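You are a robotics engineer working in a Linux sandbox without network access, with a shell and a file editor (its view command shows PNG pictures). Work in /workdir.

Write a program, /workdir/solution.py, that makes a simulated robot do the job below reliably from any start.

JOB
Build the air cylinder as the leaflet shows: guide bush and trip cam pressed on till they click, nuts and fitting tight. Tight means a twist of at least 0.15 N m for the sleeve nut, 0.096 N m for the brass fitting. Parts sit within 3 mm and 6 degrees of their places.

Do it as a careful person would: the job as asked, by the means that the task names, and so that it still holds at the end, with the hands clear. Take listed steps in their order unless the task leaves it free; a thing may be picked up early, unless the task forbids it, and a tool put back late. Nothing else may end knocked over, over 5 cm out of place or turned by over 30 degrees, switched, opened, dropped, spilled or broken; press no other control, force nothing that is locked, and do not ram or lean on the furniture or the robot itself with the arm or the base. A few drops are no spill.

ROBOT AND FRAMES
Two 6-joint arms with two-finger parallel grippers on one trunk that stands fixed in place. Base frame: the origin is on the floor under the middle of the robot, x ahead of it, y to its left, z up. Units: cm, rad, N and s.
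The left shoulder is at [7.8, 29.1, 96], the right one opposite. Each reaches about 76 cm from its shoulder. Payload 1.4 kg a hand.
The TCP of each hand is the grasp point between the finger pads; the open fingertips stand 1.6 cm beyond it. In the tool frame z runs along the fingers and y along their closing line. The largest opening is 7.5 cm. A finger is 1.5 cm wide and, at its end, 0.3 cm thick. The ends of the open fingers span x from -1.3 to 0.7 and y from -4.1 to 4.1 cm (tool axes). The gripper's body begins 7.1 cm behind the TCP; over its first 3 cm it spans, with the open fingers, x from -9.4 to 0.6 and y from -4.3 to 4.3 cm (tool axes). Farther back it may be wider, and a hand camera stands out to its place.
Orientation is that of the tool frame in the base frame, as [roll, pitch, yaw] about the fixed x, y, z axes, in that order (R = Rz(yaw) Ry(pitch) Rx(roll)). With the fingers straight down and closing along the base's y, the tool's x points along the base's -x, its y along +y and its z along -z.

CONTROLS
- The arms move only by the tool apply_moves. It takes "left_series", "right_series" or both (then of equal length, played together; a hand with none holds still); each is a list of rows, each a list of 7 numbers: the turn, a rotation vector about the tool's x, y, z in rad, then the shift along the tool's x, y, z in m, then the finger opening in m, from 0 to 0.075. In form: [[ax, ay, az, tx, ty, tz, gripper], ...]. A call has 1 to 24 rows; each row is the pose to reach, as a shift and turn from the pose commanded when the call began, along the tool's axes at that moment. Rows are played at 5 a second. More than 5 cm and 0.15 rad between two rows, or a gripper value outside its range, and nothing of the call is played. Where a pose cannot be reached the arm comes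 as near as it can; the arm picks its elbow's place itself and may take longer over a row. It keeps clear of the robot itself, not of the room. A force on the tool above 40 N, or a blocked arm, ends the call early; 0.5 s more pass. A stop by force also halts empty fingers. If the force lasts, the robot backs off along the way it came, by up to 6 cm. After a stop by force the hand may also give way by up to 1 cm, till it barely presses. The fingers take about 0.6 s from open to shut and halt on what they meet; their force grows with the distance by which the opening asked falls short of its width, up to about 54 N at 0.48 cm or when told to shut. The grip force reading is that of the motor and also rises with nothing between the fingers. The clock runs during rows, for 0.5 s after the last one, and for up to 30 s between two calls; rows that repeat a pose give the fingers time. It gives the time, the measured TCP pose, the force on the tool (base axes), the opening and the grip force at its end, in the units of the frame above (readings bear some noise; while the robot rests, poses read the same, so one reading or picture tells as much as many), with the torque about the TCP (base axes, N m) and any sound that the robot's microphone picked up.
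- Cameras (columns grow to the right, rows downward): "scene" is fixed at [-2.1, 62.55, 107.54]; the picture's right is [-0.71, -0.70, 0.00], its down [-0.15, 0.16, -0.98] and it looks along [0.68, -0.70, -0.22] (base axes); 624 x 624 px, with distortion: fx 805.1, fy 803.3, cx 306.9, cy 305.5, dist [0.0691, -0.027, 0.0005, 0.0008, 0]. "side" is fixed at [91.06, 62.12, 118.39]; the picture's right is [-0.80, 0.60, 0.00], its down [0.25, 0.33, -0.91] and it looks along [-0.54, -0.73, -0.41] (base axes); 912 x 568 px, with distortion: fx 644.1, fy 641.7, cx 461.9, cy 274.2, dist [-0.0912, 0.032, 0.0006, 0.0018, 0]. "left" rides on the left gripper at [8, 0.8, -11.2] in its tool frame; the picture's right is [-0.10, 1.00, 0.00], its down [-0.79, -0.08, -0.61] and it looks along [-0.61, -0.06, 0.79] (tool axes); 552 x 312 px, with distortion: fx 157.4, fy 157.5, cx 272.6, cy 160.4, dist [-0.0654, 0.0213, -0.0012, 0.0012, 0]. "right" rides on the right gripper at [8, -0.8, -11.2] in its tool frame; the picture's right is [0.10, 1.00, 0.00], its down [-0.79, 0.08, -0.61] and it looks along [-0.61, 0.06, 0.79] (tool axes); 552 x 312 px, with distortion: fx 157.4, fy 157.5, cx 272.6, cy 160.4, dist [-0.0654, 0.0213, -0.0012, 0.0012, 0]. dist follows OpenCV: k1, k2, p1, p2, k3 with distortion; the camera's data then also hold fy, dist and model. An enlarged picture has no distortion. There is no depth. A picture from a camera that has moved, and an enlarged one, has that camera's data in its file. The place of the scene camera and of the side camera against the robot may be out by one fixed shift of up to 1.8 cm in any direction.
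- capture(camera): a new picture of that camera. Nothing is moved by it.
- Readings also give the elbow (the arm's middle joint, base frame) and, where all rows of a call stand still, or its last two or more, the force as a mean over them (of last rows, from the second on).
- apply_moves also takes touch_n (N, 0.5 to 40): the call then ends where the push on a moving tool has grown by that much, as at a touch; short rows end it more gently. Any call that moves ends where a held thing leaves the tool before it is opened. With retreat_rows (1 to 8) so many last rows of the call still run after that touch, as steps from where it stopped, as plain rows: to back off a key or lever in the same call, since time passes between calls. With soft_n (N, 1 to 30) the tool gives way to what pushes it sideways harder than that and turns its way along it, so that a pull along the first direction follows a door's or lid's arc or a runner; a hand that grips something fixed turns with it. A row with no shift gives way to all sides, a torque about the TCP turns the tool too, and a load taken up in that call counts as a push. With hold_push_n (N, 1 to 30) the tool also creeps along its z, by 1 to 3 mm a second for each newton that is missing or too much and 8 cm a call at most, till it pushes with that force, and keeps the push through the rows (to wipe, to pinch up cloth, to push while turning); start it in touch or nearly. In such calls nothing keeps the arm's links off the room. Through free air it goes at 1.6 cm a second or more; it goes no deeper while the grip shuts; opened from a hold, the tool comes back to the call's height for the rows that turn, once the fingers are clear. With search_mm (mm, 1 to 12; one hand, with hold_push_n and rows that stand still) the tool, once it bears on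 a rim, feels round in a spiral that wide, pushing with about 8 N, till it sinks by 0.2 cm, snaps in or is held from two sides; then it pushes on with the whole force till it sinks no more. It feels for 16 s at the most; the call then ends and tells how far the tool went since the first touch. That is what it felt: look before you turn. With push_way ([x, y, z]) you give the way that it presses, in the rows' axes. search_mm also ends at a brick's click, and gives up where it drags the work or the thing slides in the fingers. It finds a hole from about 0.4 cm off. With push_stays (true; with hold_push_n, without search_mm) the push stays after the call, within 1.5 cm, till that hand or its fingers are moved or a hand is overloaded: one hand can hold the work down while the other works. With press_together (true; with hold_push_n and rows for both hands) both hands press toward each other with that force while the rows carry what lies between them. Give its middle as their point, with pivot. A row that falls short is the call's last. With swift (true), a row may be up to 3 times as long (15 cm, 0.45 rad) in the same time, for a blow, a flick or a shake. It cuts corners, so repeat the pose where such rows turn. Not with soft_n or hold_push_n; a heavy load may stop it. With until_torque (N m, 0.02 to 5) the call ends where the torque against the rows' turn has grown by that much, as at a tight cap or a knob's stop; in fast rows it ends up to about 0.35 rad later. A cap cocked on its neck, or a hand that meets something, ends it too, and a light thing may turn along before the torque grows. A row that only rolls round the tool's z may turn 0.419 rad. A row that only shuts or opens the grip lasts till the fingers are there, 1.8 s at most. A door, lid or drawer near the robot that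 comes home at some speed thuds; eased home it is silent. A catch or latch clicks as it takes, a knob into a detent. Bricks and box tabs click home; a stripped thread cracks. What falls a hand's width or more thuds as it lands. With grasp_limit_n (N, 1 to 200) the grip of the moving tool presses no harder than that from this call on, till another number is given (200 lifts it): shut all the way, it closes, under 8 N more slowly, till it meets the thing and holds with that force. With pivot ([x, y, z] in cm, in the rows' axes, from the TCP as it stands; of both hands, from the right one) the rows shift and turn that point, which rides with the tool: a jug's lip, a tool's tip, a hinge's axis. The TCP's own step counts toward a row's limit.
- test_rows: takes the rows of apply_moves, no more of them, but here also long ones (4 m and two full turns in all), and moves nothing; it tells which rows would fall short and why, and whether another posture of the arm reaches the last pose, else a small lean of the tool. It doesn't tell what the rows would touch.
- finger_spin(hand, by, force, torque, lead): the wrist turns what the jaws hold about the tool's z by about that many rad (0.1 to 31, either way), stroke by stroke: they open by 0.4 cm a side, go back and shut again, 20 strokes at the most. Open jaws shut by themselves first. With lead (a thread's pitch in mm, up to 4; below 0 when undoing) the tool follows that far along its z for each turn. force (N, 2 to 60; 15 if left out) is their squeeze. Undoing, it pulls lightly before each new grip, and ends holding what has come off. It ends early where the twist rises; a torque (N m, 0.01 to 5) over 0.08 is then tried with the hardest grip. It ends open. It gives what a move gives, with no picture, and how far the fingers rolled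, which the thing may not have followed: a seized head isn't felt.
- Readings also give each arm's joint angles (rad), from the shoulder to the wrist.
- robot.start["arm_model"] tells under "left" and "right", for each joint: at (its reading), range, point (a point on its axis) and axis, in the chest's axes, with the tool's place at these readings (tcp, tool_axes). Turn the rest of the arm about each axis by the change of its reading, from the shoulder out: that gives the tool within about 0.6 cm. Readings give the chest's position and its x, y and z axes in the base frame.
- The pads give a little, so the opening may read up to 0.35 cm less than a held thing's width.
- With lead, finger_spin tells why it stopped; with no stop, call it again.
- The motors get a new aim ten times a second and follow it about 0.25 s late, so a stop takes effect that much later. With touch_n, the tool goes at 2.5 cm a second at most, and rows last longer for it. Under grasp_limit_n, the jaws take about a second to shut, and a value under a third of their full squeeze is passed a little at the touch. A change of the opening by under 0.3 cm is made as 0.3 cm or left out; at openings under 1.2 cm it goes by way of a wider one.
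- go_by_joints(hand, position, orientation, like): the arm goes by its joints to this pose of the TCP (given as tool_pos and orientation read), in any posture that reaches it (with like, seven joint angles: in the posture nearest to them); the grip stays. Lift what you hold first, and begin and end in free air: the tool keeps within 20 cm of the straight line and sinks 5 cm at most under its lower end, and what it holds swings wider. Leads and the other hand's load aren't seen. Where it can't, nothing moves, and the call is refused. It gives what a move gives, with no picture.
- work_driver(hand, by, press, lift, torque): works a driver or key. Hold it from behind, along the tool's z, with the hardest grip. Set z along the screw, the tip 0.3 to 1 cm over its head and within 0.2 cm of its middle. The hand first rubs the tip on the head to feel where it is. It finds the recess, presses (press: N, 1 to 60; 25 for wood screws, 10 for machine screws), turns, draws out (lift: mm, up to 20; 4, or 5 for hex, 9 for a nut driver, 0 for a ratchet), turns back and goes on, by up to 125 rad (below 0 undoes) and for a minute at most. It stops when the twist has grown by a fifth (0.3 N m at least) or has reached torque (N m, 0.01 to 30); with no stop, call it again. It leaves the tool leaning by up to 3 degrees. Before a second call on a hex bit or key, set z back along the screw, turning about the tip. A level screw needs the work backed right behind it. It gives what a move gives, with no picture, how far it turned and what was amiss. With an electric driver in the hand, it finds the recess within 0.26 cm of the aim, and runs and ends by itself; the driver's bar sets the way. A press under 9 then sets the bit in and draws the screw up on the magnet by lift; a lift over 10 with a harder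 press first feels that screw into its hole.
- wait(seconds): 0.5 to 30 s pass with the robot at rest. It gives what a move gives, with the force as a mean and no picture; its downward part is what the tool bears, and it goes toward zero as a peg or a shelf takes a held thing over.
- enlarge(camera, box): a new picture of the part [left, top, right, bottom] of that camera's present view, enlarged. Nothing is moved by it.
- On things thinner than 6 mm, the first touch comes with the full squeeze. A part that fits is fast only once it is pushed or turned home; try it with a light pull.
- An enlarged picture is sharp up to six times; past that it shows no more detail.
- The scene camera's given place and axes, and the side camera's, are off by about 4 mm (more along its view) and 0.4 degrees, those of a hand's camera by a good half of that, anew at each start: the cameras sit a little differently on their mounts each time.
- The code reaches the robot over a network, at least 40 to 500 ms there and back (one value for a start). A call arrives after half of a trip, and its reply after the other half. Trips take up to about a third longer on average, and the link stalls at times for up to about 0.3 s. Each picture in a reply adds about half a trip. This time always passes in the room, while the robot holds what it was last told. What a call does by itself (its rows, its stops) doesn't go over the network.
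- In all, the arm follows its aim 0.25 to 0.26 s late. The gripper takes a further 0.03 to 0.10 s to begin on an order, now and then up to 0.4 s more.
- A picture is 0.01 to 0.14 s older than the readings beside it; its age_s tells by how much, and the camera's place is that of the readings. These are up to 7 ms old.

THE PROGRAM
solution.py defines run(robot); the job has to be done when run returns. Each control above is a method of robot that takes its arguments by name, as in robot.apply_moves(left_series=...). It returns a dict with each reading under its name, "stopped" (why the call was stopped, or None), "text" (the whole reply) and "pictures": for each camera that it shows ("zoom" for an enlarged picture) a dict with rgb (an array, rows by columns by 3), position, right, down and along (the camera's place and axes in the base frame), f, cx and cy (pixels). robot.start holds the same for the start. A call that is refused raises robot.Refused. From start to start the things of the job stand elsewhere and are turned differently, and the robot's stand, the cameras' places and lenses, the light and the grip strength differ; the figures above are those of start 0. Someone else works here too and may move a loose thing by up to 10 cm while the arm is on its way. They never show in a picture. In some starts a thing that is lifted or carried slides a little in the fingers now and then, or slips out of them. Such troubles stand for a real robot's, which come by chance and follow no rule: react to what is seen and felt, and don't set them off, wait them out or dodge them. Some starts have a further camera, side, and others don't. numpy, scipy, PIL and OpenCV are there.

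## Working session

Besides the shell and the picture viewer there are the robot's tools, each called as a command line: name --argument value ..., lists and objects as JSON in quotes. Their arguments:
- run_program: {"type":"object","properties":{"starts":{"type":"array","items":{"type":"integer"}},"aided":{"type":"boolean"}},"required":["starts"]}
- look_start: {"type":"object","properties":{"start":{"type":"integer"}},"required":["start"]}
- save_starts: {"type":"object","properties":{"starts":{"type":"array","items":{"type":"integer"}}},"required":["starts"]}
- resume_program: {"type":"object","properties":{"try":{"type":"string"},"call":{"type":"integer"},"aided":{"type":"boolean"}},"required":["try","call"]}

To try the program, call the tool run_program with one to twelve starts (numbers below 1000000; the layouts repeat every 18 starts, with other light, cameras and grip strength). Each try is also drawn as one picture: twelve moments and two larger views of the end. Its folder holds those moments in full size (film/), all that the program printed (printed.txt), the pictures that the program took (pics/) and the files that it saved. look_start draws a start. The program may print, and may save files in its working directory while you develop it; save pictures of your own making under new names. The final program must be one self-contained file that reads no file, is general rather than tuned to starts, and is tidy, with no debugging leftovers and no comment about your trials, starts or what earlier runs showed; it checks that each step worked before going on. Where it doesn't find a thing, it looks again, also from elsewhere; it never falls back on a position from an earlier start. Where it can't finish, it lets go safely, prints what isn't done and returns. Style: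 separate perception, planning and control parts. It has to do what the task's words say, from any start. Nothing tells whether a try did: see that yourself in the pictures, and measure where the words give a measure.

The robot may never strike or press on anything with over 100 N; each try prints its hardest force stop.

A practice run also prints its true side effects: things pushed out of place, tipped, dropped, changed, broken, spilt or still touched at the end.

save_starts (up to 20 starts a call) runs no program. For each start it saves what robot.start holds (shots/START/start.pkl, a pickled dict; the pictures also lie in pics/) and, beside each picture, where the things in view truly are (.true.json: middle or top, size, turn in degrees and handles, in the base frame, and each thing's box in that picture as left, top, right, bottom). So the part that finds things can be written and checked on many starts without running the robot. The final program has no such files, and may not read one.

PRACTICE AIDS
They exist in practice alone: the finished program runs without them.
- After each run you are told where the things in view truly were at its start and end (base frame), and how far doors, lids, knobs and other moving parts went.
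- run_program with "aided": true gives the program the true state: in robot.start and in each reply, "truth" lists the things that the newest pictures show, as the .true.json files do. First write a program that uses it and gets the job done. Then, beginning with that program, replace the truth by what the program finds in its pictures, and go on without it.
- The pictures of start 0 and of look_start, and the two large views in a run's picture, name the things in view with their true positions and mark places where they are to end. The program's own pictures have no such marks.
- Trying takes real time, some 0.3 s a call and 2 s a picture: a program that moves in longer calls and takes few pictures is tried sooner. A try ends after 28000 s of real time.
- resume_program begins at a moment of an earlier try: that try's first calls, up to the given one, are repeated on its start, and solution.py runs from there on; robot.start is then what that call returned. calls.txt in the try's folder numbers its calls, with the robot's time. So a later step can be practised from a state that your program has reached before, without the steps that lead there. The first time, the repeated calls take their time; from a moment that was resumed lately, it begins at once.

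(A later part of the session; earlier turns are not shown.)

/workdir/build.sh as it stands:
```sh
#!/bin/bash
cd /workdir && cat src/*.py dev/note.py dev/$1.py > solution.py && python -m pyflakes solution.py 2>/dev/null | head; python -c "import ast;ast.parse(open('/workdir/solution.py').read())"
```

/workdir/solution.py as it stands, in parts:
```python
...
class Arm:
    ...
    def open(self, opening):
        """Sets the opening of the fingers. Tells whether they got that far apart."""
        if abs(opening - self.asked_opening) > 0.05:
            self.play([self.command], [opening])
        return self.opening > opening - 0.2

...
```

```bash
cd /workdir && ./build.sh e16 && python3 -c "import ast;ast.parse(open('solution.py').read())" && wc -l solution.py src/*.py && cat dev/e16.py && free -m && ps aux | grep python | head
```

```text
  3126 solution.py
    19 src/00_head.py
   248 src/10_geometry.py
    75 src/20_kit.py
    83 src/25_parts.py
    40 src/27_hand.py
    42 src/28_job.py
   262 src/30_vision.py
    89 src/35_fitting.py
   207 src/37_finding.py
    23 src/38_room.py
   102 src/39_scene.py
   175 src/50_kinematics.py
   145 src/55_paths.py
    42 src/58_viewpoints.py
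   310 src/60_grasps.py
    75 src/62_turning.py
   199 src/70_arm.py
   151 src/75_eyes.py
   150 src/80_survey.py
   213 src/85_handling.py
   167 src/87_fastening.py
   138 src/90_job.py
  6081 total


_plain_trace_call, _plain_note, _SETBACKS, _plain_run, _plain_centre = trace_call, note, [0], run, Handler.centre
_INJECT = dict(lodge=0)


def note(*words):
    _plain_note(*words)
    _SETBACKS[0] += words[0] == "SETBACK"


def trace_call(*a):
    _plain_trace_call(*a)
    if _time.time() - _T0 > 9000 or _SETBACKS[0] > 9:
        raise RuntimeError("dev stop")


def _centre(self, arm, goal, place):
    if place.kind is SPRING and _INJECT["lodge"]:
        _INJECT["lodge"] -= 1
        note("INJECT lodge")
        goal = shifted(goal, (0.2, 0.2, 0))
    _plain_centre(self, arm, goal, place)


Handler.centre = _centre


def run(robot):
    o = np.mean([t['centre'] for t in robot.start["truth"] if 'washer' in t['name']], 0) + [12.5, 0, -1.1]
    key = (round(o[0]), round(o[1]))
    _INJECT["lodge"] = int(key in LODGE)
    if key in NOSIDE:
        robot.start["pictures"].pop("side", None)
    note("INJECT", key, _INJECT, list(robot.start["pictures"]))
    _plain_run(robot)


LODGE, NOSIDE = set(), {(44, -4)}
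               total        used        free      shared  buff/cache   available
Mem:            3984         375        3090          13         764        3608
Swap:              0           0           0
agent    14180  0.0  0.0   4320  2680 ?        S    02:13   0:00 grep python
```

run_program --starts '[56,57,60,80,64,68,69,71]' --aided true

```text
start 56: the program ran to its end; ended at 2601 s after 1500 calls; force stops 0; side effects: none; picture: runs/025_start56/film.png
truly, at the start (base frame, cm): buffer ring middle [37.4, 14.7, 75.3], turned 32.0 degrees; cylinder barrel middle [72.9, 33.9, 76.2], turned 99.0 degrees; rodded piston middle [43.7, 30.9, 81.0], turned -105.0 degrees; return spring middle [63.0, 23.7, 77.8], turned -64.0 degrees; front cap middle [49.1, 21.0, 76.4], turned -90.0 degrees; nylon washer middle [41.6, 13.8, 75.9], turned -90.0 degrees; nylon washer middle [41.6, 8.6, 75.9], turned -90.0 degrees; nylon washer middle [41.6, 3.4, 75.9], turned -90.0 degrees; nylon washer middle [41.6, -1.8, 75.9], turned -90.0 degrees; guide bush middle [35.4, 23.4, 75.7], turned 66.0 degrees; sleeve nut middle [48.4, -13.3, 75.9], turned -77.0 degrees; sleeve nut middle [37.6, 7.2, 75.9], turned -88.0 degrees; sleeve nut middle [66.8, 12.9, 75.9], turned -68.0 degrees; sleeve nut middle [45.9, 0.2, 75.9], turned 77.0 degrees; trip cam middle [44.3, -5.2, 76.0], turned 92.0 degrees; brass fitting middle [63.7, -3.0, 75.7], turned -2.0 degrees
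truly, at the end (base frame, cm): buffer ring middle [54.1, 5.9, 78.5], turned -56.0 degrees; cylinder barrel middle [54.2, 6.0, 82.2], turned -163.0 degrees; rodded piston middle [54.2, 6.0, 85.2], turned -117.0 degrees; return spring middle [54.1, 6.0, 83.4], turned -91.0 degrees; front cap middle [54.1, 5.9, 87.6], turned 0.0 degrees; nylon washer middle [52.0, 8.1, 88.2], turned -12.0 degrees; nylon washer middle [56.4, 8.2, 88.2], turned -43.0 degrees; nylon washer middle [56.4, 3.8, 88.2], turned -15.0 degrees; nylon washer middle [52.0, 3.7, 88.2], turned -81.0 degrees; guide bush middle [54.2, 5.9, 89.3], turned 99.0 degrees; sleeve nut middle [56.4, 3.8, 89.9], turned -106.0 degrees; sleeve nut middle [56.4, 8.2, 89.9], turned 101.0 degrees; sleeve nut middle [52.0, 3.7, 89.9], turned -171.0 degrees; sleeve nut middle [52.0, 8.1, 89.9], turned 173.0 degrees; trip cam middle [54.2, 6.0, 91.6], turned -13.0 degrees; brass fitting middle [54.2, -0.4, 79.0], turned -143.0 degrees
Setback: the right arm cannot reach there.
Setback: the sleeve nut has moved in the fingers.
Setback: the fingers did not close on the sleeve nut.
Setback: the sleeve nut is not where it should be.
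The cylinder is built.

start 57: the program ran to its end; ended at 2562 s after 1340 calls; force stops 0; side effects: none; picture: runs/025_start57/film.png
truly, at the start (base frame, cm): buffer ring middle [20.8, 15.3, 75.3], turned -118.0 degrees; cylinder barrel middle [50.7, -1.0, 79.0], turned 8.0 degrees; rodded piston middle [47.5, 20.9, 81.0], turned -80.0 degrees; return spring middle [25.5, 25.9, 77.1], turned -170.0 degrees; front cap middle [36.5, 12.3, 76.4], turned -108.0 degrees; nylon washer middle [26.6, 3.8, 75.9], turned -90.0 degrees; nylon washer middle [26.6, -1.4, 75.9], turned -90.0 degrees; nylon washer middle [26.6, -6.6, 75.9], turned -90.0 degrees; nylon washer middle [26.6, -11.8, 75.9], turned -90.0 degrees; guide bush middle [21.5, -1.9, 75.7], turned 103.0 degrees; sleeve nut middle [49.0, -10.5, 75.9], turned 135.0 degrees; sleeve nut middle [31.4, -7.5, 75.9], turned -19.0 degrees; sleeve nut middle [24.0, -24.4, 75.9], turned -76.0 degrees; sleeve nut middle [18.3, -29.1, 75.3], turned 161.0 degrees; trip cam middle [35.5, -27.4, 76.0], turned 28.0 degrees; brass fitting middle [22.6, -20.3, 75.7], turned 80.0 degrees
truly, at the end (base frame, cm): buffer ring middle [39.2, -3.8, 78.5], turned 37.0 degrees; cylinder barrel middle [39.2, -3.9, 82.2], turned 80.0 degrees; rodded piston middle [39.1, -3.9, 85.2], turned -50.0 degrees; return spring middle [39.1, -3.9, 83.4], turned 144.0 degrees; front cap middle [39.1, -3.9, 87.6], turned -90.0 degrees; nylon washer middle [37.0, -1.7, 88.2], turned -30.0 degrees; nylon washer middle [41.4, -1.7, 88.2], turned -166.0 degrees; nylon washer middle [41.4, -6.1, 88.2], turned 104.0 degrees; nylon washer middle [37.0, -6.1, 88.2], turned -136.0 degrees; guide bush middle [39.1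, -3.9, 89.2], turned -44.0 degrees; sleeve nut middle [41.4, -6.1, 89.9], turned 177.0 degrees; sleeve nut middle [41.4, -1.7, 89.9], turned -153.0 degrees; sleeve nut middle [37.0, -1.7, 89.9], turned 164.0 degrees; sleeve nut middle [37.0, -6.1, 89.9], turned 134.0 degrees; trip cam middle [39.1, -3.9, 91.6], turned 26.0 degrees; brass fitting middle [39.2, -10.3, 79.0], turned -82.0 degrees
Setback: the sleeve nut is not where it should be.
The cylinder is built.

start 60: the program ran to its end; ended at 2464 s after 1416 calls; force stops 0; side effects: none; picture: runs/025_start60/film.png
truly, at the start (base frame, cm): buffer ring middle [34.3, -6.4, 75.3], turned -135.0 degrees; cylinder barrel middle [38.2, 25.9, 78.6], turned 5.0 degrees; rodded piston middle [62.4, 8.1, 81.0], turned -178.0 degrees; return spring middle [68.3, 23.3, 77.0], turned -98.0 degrees; front cap middle [46.6, 20.4, 76.4], turned -91.0 degrees; nylon washer middle [41.6, 3.8, 75.9], turned -90.0 degrees; nylon washer middle [41.6, -1.4, 75.9], turned -90.0 degrees; nylon washer middle [41.6, -6.6, 75.9], turned -90.0 degrees; nylon washer middle [41.6, -11.8, 75.9], turned -90.0 degrees; guide bush middle [63.7, 13.2, 75.7], turned 79.0 degrees; sleeve nut middle [64.4, -23.2, 75.9], turned -22.0 degrees; sleeve nut middle [46.8, 1.5, 75.9], turned 92.0 degrees; sleeve nut middle [36.9, -16.4, 75.9], turned 14.0 degrees; sleeve nut middle [50.1, -17.2, 75.9], turned -100.0 degrees; trip cam middle [35.3, -21.4, 76.0], turned -152.0 degrees; brass fitting middle [46.2, -3.9, 75.7], turned 36.0 degrees
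truly, at the end (base frame, cm): buffer ring middle [54.3, -3.9, 78.5], turned 63.0 degrees; cylinder barrel middle [54.3, -4.0, 82.2], turned -69.0 degrees; rodded piston middle [54.3, -4.0, 85.2], turned -169.0 degrees; return spring middle [54.3, -4.1, 83.4], turned -171.0 degrees; front cap middle [54.3, -4.0, 87.6], turned -90.0 degrees; nylon washer middle [52.1, -1.7, 88.2], turned -30.0 degrees; nylon washer middle [56.5, -1.7, 88.2], turned -180.0 degrees; nylon washer middle [56.5, -6.1, 88.2], turned 30.0 degrees; nylon washer middle [52.1, -6.1, 88.2], turned -105.0 degrees; guide bush middle [54.3, -4.0, 89.2], turned 119.0 degrees; sleeve nut middle [56.5, -6.1, 89.9], turned -111.0 degrees; sleeve nut middle [52.1, -1.7, 89.9], turned 9.0 degrees; sleeve nut middle [52.1, -6.1, 89.9], turned 142.0 degrees; sleeve nut middle [56.5, -1.7, 89.9], turned 139.0 degrees; trip cam middle [54.3, -4.0, 91.6], turned -91.0 degrees; brass fitting middle [54.3, -10.3, 79.0], turned -63.0 degrees
The cylinder is built.

start 80: the program ran to its end; ended at 2245 s after 1421 calls; force stops 0; side effects: none; picture: runs/025_start80/film.png
truly, at the start (base frame, cm): buffer ring middle [58.0, -8.0, 75.3], turned -110.0 degrees; cylinder barrel middle [42.8, 12.2, 79.0], turned 155.0 degrees; rodded piston middle [71.9, 9.4, 75.3], turned -98.0 degrees; return spring middle [61.7, 5.6, 77.8], turned -93.0 degrees; front cap middle [45.4, 2.5, 76.4], turned 123.0 degrees; nylon washer middle [36.6, -6.2, 75.9], turned -90.0 degrees; nylon washer middle [36.6, -11.4, 75.9], turned -90.0 degrees; nylon washer middle [36.6, -16.6, 75.9], turned -90.0 degrees; nylon washer middle [36.6, -21.8, 75.9], turned -90.0 degrees; guide bush middle [31.3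, 7.9, 75.7], turned 123.0 degrees; sleeve nut middle [30.1, -30.5, 75.9], turned 160.0 degrees; sleeve nut middle [34.4, -39.2, 75.9], turned -23.0 degrees; sleeve nut middle [35.8, -2.5, 75.9], turned 52.0 degrees; sleeve nut middle [37.6, -32.8, 75.9], turned -88.0 degrees; trip cam middle [53.8, -37.5, 76.0], turned -95.0 degrees; brass fitting middle [31.7, -17.7, 75.7], turned -15.0 degrees
truly, at the end (base frame, cm): buffer ring middle [49.1, -14.0, 78.5], turned 143.0 degrees; cylinder barrel middle [49.2, -14.0, 82.2], turned 137.0 degrees; rodded piston middle [49.2, -14.0, 85.2], turned -34.0 degrees; return spring middle [49.2, -14.0, 83.4], turned -102.0 degrees; front cap middle [49.2, -14.0, 87.6], turned 0.0 degrees; nylon washer middle [46.9, -11.8, 88.2], turned -80.0 degrees; nylon washer middle [51.3, -11.8, 88.2], turned -122.0 degrees; nylon washer middle [51.4, -16.1, 88.2], turned 153.0 degrees; nylon washer middle [46.9, -16.2, 88.2], turned -135.0 degrees; guide bush middle [49.2, -14.0, 89.2], turned 86.0 degrees; sleeve nut middle [46.9, -11.8, 89.9], turned 112.0 degrees; sleeve nut middle [46.9, -16.2, 89.9], turned -45.0 degrees; sleeve nut middle [51.3, -11.8, 89.9], turned 51.0 degrees; sleeve nut middle [51.3, -16.2, 89.9], turned -107.0 degrees; trip cam middle [49.2, -14.0, 91.6], turned 8.0 degrees; brass fitting middle [49.1, -20.4, 79.0], turned -153.0 degrees
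Setback: the buffer ring is not where it should be.
Setback: the sleeve nut slipped out of the fingers.
The cylinder is built.

start 64: the program crashed; ended at 2626 s after 1586 calls; force stops 0; side effects: none; picture: runs/025_start64/film.png
truly, at the start (base frame, cm): buffer ring middle [26.3, 22.9, 75.3], turned -67.0 degrees; cylinder barrel middle [47.7, 20.5, 79.0], turned 51.0 degrees; rodded piston middle [55.2, 12.4, 81.0], turned -20.0 degrees; return spring middle [25.0, 17.5, 77.8], turned 151.0 degrees; front cap middle [54.3, 0.0, 76.4], turned -88.0 degrees; nylon washer middle [31.6, 3.8, 75.9], turned -90.0 degrees; nylon washer middle [31.6, -1.4, 75.9], turned -90.0 degrees; nylon washer middle [31.6, -6.6, 75.9], turned -90.0 degrees; nylon washer middle [31.6, -11.8, 75.9], turned -90.0 degrees; guide bush middle [26.6, -1.0, 75.7], turned -6.0 degrees; sleeve nut middle [30.8, -29.4, 75.9], turned -12.0 degrees; sleeve nut middle [26.5, -10.0, 75.9], turned 90.0 degrees; sleeve nut middle [44.0, -20.8, 75.9], turned -54.0 degrees; sleeve nut middle [26.3, -24.6, 75.9], turned -157.0 degrees; trip cam middle [52.7, -7.5, 76.0], turned 52.0 degrees; brass fitting middle [53.0, -18.3, 75.7], turned 149.0 degrees
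truly, at the end (base frame, cm): buffer ring middle [44.1, -3.9, 78.5], turned 95.0 degrees; cylinder barrel middle [44.2, -4.0, 82.2], turned 149.0 degrees; rodded piston middle [44.2, -4.0, 85.2], turned 20.0 degrees; return spring middle [44.1, -4.0, 83.4], turned 101.0 degrees; front cap middle [44.2, -3.9, 87.6], turned -90.0 degrees; nylon washer middle [42.0, -1.8, 88.2], turned -101.0 degrees; nylon washer middle [46.4, -1.7, 88.2], turned -75.0 degrees; nylon washer middle [46.4, -6.1, 88.2], turned 100.0 degrees; nylon washer middle [41.9, -6.2, 88.2], turned -136.0 degrees; guide bush middle [44.2, -4.0, 89.2], turned 178.0 degrees; sleeve nut middle [42.0, -6.1, 89.9], turned -122.0 degrees; sleeve nut middle [46.4, -6.2, 89.9], turned -104.0 degrees; sleeve nut middle [46.4, -1.8, 89.9], turned 161.0 degrees; sleeve nut middle [42.0, -1.7, 89.9], turned 115.0 degrees; trip cam middle [44.2, -4.0, 91.6], turned 68.0 degrees; brass fitting middle [28.9, -27.3, 75.7], turned 76.0 degrees
rass fitting.
Setback: the brass fitting is not where it should be.
Setback: the brass fitting has moved in the fingers.
Setback: the brass fitting is not where it should be.
Traceback (most recent call last):
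  File "solution.py", line 3123, in run
    _plain_run(robot)
    ~~~~~~~~~~^^^^^^^
  File "solution.py", line 2950, in run
    if not job.carry_out(action):
           ~~~~~~~~~~~~~^^^^^^^^
  File "solution.py", line 2861, in carry_out
    action()
    ~~~~~~^^
  File "solution.py", line 2926, in screw_on
    part = self.put_in(place)
  File "solution.py", line 2892, in put_in
    part = self.scene.part_in(place) or (arm.held if arm else self.loose_part_for(place))
                                                              ~~~~~~~~~~~~~~~~~~~^^^^^^^
  File "solution.py", line 2874, in loose_part_for
    self.surveyor.survey()
    ~~~~~~~~~~~~~~~~~~~~^^
  File "solution.py", line 2358, in survey
    views = [view for arm in self.rig.arms for view in self.hand_views(arm, again=not self.unexplored)]
                                                       ~~~~~~~~~~~~~~~^^^^^^^^^^^^^^^^^^^^^^^^^^^^^^^^
  File "solution.py", line 2345, in hand_views
    if self.look_from(arm, target * mirror + shift, 38, direction * mirror + turn):
       ~~~~~~~~~~~~~~^^^^^^^^^^^^^^^^^^^^^^^^^^^^^^^^^^^^^^^^^^^^^^^^^^^^^^^^^^^^^
  File "solution.py", line 2334, in look_from
    self.park(self.rig.other(arm))
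    ~~~~~~~~~^^^^^^^^^^^^^^^^^^^^^
  File "solution.py", line 2330, in park
    arm.travel(self.parking[arm], self.obstacles(arm))
    ~~~~~~~~~~^^^^^^^^^^^^^^^^^^^^^^^^^^^^^^^^^^^^^^^^
  File "solution.py", line 2058, in travel
    if not self.sweep([self.chain.angles(self.command), *corners[1:]]):
           ~~~~~~~~~~^^^^^^^^^^^^^^^^^^^^^^^^^^^^^^^^^^^^^^^^^^^^^^^^^
  File "solution.py", line 2046, in sweep
    return self.play(commands)
           ~~~~~~~~~^^^^^^^^^^
  File "solution.py", line 2006, in play
    reply = self.rig.call("apply_moves", **{f"{self.side}_series": np.array(rows).tolist()}, **options)
  File "solution.py", line 2129, in call
    trace_call(self, control, arguments, reply)
    ~~~~~~~~~~^^^^^^^^^^^^^^^^^^^^^^^^^^^^^^^^^
  File "solution.py", line 3102, in trace_call
    raise RuntimeError("dev stop")
RuntimeError: dev stop

start 68: the program ran to its end; ended at 1907 s after 1170 calls; force stops 0; side effects: none; picture: runs/025_start68/film.png
truly, at the start (base frame, cm): buffer ring middle [31.6, 14.9, 75.0], turned 98.0 degrees; cylinder barrel middle [41.2, 15.6, 78.7], turned -12.0 degrees; rodded piston middle [54.0, -9.0, 81.0], turned -27.0 degrees; return spring middle [34.2, -26.6, 77.8], turned 0.0 degrees; front cap middle [53.0, 9.5, 76.4], turned 90.0 degrees; nylon washer middle [31.6, -6.2, 75.9], turned -90.0 degrees; nylon washer middle [31.6, -11.4, 75.9], turned -90.0 degrees; nylon washer middle [31.6, -16.6, 75.9], turned -90.0 degrees; nylon washer middle [31.6, -21.8, 75.9], turned -90.0 degrees; guide bush middle [47.0, 10.2, 75.7], turned -131.0 degrees; sleeve nut middle [56.3, -33.3, 75.9], turned -3.0 degrees; sleeve nut middle [47.6, -26.8, 75.9], turned 37.0 degrees; sleeve nut middle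 [35.9, 2.2, 75.9], turned 37.0 degrees; sleeve nut middle [22.3, -13.0, 75.2], turned -147.0 degrees; trip cam middle [40.7, -28.4, 76.0], turned -127.0 degrees; brass fitting middle [27.3, -27.0, 75.7], turned -9.0 degrees
truly, at the end (base frame, cm): buffer ring middle [44.1, -14.0, 78.5], turned -39.0 degrees; cylinder barrel middle [44.1, -13.9, 82.2], turned -164.0 degrees; rodded piston middle [44.1, -14.0, 85.2], turned -15.0 degrees; return spring middle [44.1, -14.0, 83.4], turned 86.0 degrees; front cap middle [44.1, -14.0, 87.6], turned 0.0 degrees; nylon washer middle [41.9, -11.8, 88.2], turned -52.0 degrees; nylon washer middle [46.3, -11.8, 88.2], turned -162.0 degrees; nylon washer middle [46.3, -16.1, 88.2], turned 112.0 degrees; nylon washer middle [41.8, -16.3, 88.2], turned -136.0 degrees; guide bush middle [44.1, -14.0, 89.2], turned -158.0 degrees; sleeve nut middle [46.3, -16.2, 89.9], turned -149.0 degrees; sleeve nut middle [46.3, -11.8, 89.9], turned 138.0 degrees; sleeve nut middle [41.9, -11.8, 89.9], turned 126.0 degrees; sleeve nut middle [41.9, -16.2, 89.9], turned -144.0 degrees; trip cam middle [44.1, -14.0, 91.6], turned -48.0 degrees; brass fitting middle [44.1, -20.4, 79.0], turned -127.0 degrees
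The cylinder is built.

start 69: the program ran to its end; ended at 2299 s after 1375 calls; force stops 0; side effects: none; picture: runs/025_start69/film.png
truly, at the start (base frame, cm): buffer ring middle [28.1, -13.5, 75.3], turned -145.0 degrees; cylinder barrel middle [24.3, 19.9, 79.0], turned 134.0 degrees; rodded piston middle [54.2, 12.0, 81.0], turned 86.0 degrees; return spring middle [35.1, 26.6, 77.8], turned -33.0 degrees; front cap middle [34.2, 19.7, 76.4], turned -30.0 degrees; nylon washer middle [31.6, 8.8, 75.9], turned -90.0 degrees; nylon washer middle [31.6, 3.6, 75.9], turned -90.0 degrees; nylon washer middle [31.6, -1.6, 75.9], turned -90.0 degrees; nylon washer middle [31.6, -6.8, 75.9], turned -90.0 degrees; guide bush middle [43.8, 31.4, 74.9], turned 68.0 degrees; sleeve nut middle [49.8, -22.4, 75.9], turned 29.0 degrees; sleeve nut middle [51.3, -6.0, 75.9], turned 101.0 degrees; sleeve nut middle [25.4, -2.7, 75.9], turned 23.0 degrees; sleeve nut middle [26.6, -21.6, 75.9], turned -178.0 degrees; trip cam middle [32.9, -21.3, 76.0], turned -111.0 degrees; brass fitting middle [25.0, 8.7, 75.7], turned 42.0 degrees
truly, at the end (base frame, cm): buffer ring middle [44.2, 1.1, 78.5], turned 92.0 degrees; cylinder barrel middle [44.3, 1.1, 82.2], turned -105.0 degrees; rodded piston middle [44.3, 1.1, 85.2], turned 103.0 degrees; return spring middle [44.2, 1.2, 83.4], turned -47.0 degrees; front cap middle [44.2, 1.2, 87.6], turned 0.0 degrees; nylon washer middle [42.1, 3.4, 88.2], turned -40.0 degrees; nylon washer middle [46.4, 3.3, 88.2], turned 75.0 degrees; nylon washer middle [46.4, -1.1, 88.2], turned 77.0 degrees; nylon washer middle [42.0, -1.2, 88.2], turned -74.0 degrees; guide bush middle [44.2, 1.2, 89.2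], turned 51.0 degrees; sleeve nut middle [46.4, -1.1, 89.9], turned -104.0 degrees; sleeve nut middle [46.4, 3.3, 89.9], turned 126.0 degrees; sleeve nut middle [42.0, 3.3, 89.9], turned 148.0 degrees; sleeve nut middle [42.0, -1.1, 89.9], turned 124.0 degrees; trip cam middle [44.3, 1.1, 91.6], turned 6.0 degrees; brass fitting middle [44.2, -5.3, 79.0], turned -122.0 degrees
Setback: the guide bush is not where it should be.
The cylinder is built.

start 71: the program ran to its end; ended at 2219 s after 1287 calls; force stops 0; side effects: none; picture: runs/025_start71/film.png
truly, at the start (base frame, cm): buffer ring middle [24.4, -1.5, 75.3], turned 17.0 degrees; cylinder barrel middle [38.0, 12.9, 79.0], turned 65.0 degrees; rodded piston middle [47.3, 7.1, 81.0], turned 154.0 degrees; return spring middle [24.4, -22.2, 77.8], turned -128.0 degrees; front cap middle [39.1, 1.0, 76.4], turned -90.0 degrees; nylon washer middle [31.6, -6.2, 75.9], turned -90.0 degrees; nylon washer middle [31.6, -11.4, 75.9], turned -90.0 degrees; nylon washer middle [31.6, -16.6, 75.9], turned -90.0 degrees; nylon washer middle [31.6, -21.8, 75.9], turned -90.0 degrees; guide bush middle [26.9, -11.4, 75.7], turned 127.0 degrees; sleeve nut middle [56.4, -17.1, 75.9], turned 20.0 degrees; sleeve nut middle [24.4, -17.9, 75.9], turned 172.0 degrees; sleeve nut middle [30.5, -27.1, 75.9], turned -27.0 degrees; sleeve nut middle [56.6, -29.1, 75.9], turned 86.0 degrees; trip cam middle [32.6, -33.2, 76.0], turned 11.0 degrees; brass fitting middle [45.3, 0.7, 75.7], turned 87.0 degrees
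truly, at the end (base frame, cm): buffer ring middle [44.2, -13.9, 78.5], turned 70.0 degrees; cylinder barrel middle [44.2, -14.0, 82.2], turned 121.0 degrees; rodded piston middle [44.3, -13.9, 85.2], turned 99.0 degrees; return spring middle [44.3, -13.9, 83.4], turned 135.0 degrees; front cap middle [44.3, -14.0, 87.6], turned 0.0 degrees; nylon washer middle [42.0, -11.8, 88.2], turned -56.0 degrees; nylon washer middle [46.4, -11.8, 88.2], turned -105.0 degrees; nylon washer middle [46.4, -16.1, 88.2], turned 105.0 degrees; nylon washer middle [42.0, -16.2, 88.2], turned -135.0 degrees; guide bush middle [44.3, -14.0, 89.2], turned 110.0 degrees; sleeve nut middle [46.4, -11.8, 89.9], turned 123.0 degrees; sleeve nut middle [42.0, -11.7, 89.9], turned 126.0 degrees; sleeve nut middle [42.0, -16.1, 89.9], turned -137.0 degrees; sleeve nut middle [46.4, -16.2, 89.9], turned -127.0 degrees; trip cam middle [44.3, -13.9, 91.6], turned 37.0 degrees; brass fitting middle [44.2, -20.4, 79.0], turned -103.0 degrees
Setback: the trip cam is not where it should be.
The cylinder is built.
```

```bash
cd /workdir && cat dev/lg.sh && for s in 56 57 60 80 64 68 69 71; do echo "== $s"; grep -h "SETBACK" runs/025_start$s/log.txt | cut -c1-200; done; grep -n "STEP" runs/025_start64/log.txt | cut -c1-120 | tail -30
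```

```text
#!/bin/bash
# lg.sh RUN [from-pattern] [to-pattern]
grep -v "find \| hand \|travel\|settle\|STATE" /workdir/runs/$1/log.txt | grep -v "reply: None {.stops so far" | sed 's/  */ /g; s/\[ /[/g' | sed -n "/${2:-.}/,/${3:-XXXXX}/p" | cut -c1-${W:-200}
== 56
 685  267 #187 SETBACK the right arm cannot reach there
1524  726 #551 SETBACK the sleeve nut has moved in the fingers
3073 1348 #837 SETBACK the fingers did not close on the sleeve nut
3158 1407 #872 SETBACK the sleeve nut is not where it should be
== 57
3410 1542 #830 SETBACK the sleeve nut is not where it should be
== 60
== 80
 562  109 #72 SETBACK the buffer ring is not where it should be
3275 1439 #927 SETBACK the sleeve nut slipped out of the fingers
== 64
2241 1020 #642 SETBACK the sleeve nut is not where it should be
4834 2101 #1226 SETBACK the brass fitting is not where it should be
5036 2193 #1284 SETBACK the brass fitting is not where it should be
5185 2293 #1349 SETBACK the brass fitting is not where it should be
5346 2376 #1414 SETBACK the fingers did not close on the brass fitting
5366 2391 #1423 SETBACK the brass fitting is not where it should be
5498 2490 #1492 SETBACK the fingers did not close on the brass fitting
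5516 2506 #1501 SETBACK the brass fitting is not where it should be
5673 2605 #1569 SETBACK the brass fitting has moved in the fingers
5712 2620 #1585 SETBACK the brass fitting is not where it should be
== 68
== 69
1178  459 #335 SETBACK the guide bush is not where it should be
== 71
4557 1851 #1059 SETBACK the trip cam is not where it should be
2:   1    0 #0 STEP 0 look over the table
34: 222   45 #54 STEP 1 put in a buffer ring
105: 759  236 #140 STEP 2 put in a barrel
148: 858  297 #196 STEP 3 put in a piston
174: 919  332 #232 STEP 4 put in a spring
207:1009  390 #271 STEP 5 put in a front cap
235:1108  442 #306 STEP 6 press on the guide bush
273:1211  516 #361 STEP 7 put in a washer
299:1363  569 #398 STEP 8 put in a washer
326:1440  621 #435 STEP 9 put in a washer
354:1548  687 #472 STEP 10 put in a washer
381:1644  743 #510 STEP 11 screw on a sleeve nut
449:2169  981 #605 STEP 12 screw on a sleeve nut
580:2827 1276 #779 STEP 13 screw on a sleeve nut
634:3282 1454 #861 STEP 14 screw on a sleeve nut
684:3813 1606 #932 STEP 15 tighten a sleeve nut
707:4145 1676 #963 STEP 16 tighten a sleeve nut
726:4294 1724 #988 STEP 17 tighten a sleeve nut
754:4395 1792 #1021 STEP 18 tighten a sleeve nut
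774:4488 1854 #1048 STEP 19 tighten a sleeve nut
792:4525 1883 #1068 STEP 20 tighten a sleeve nut
808:4553 1909 #1088 STEP 21 tighten a sleeve nut
825:4590 1942 #1112 STEP 22 tighten a sleeve nut
842:4627 1975 #1133 STEP 23 press on the trip cam
880:4754 2054 #1189 STEP 24 screw on a brass fitting
```

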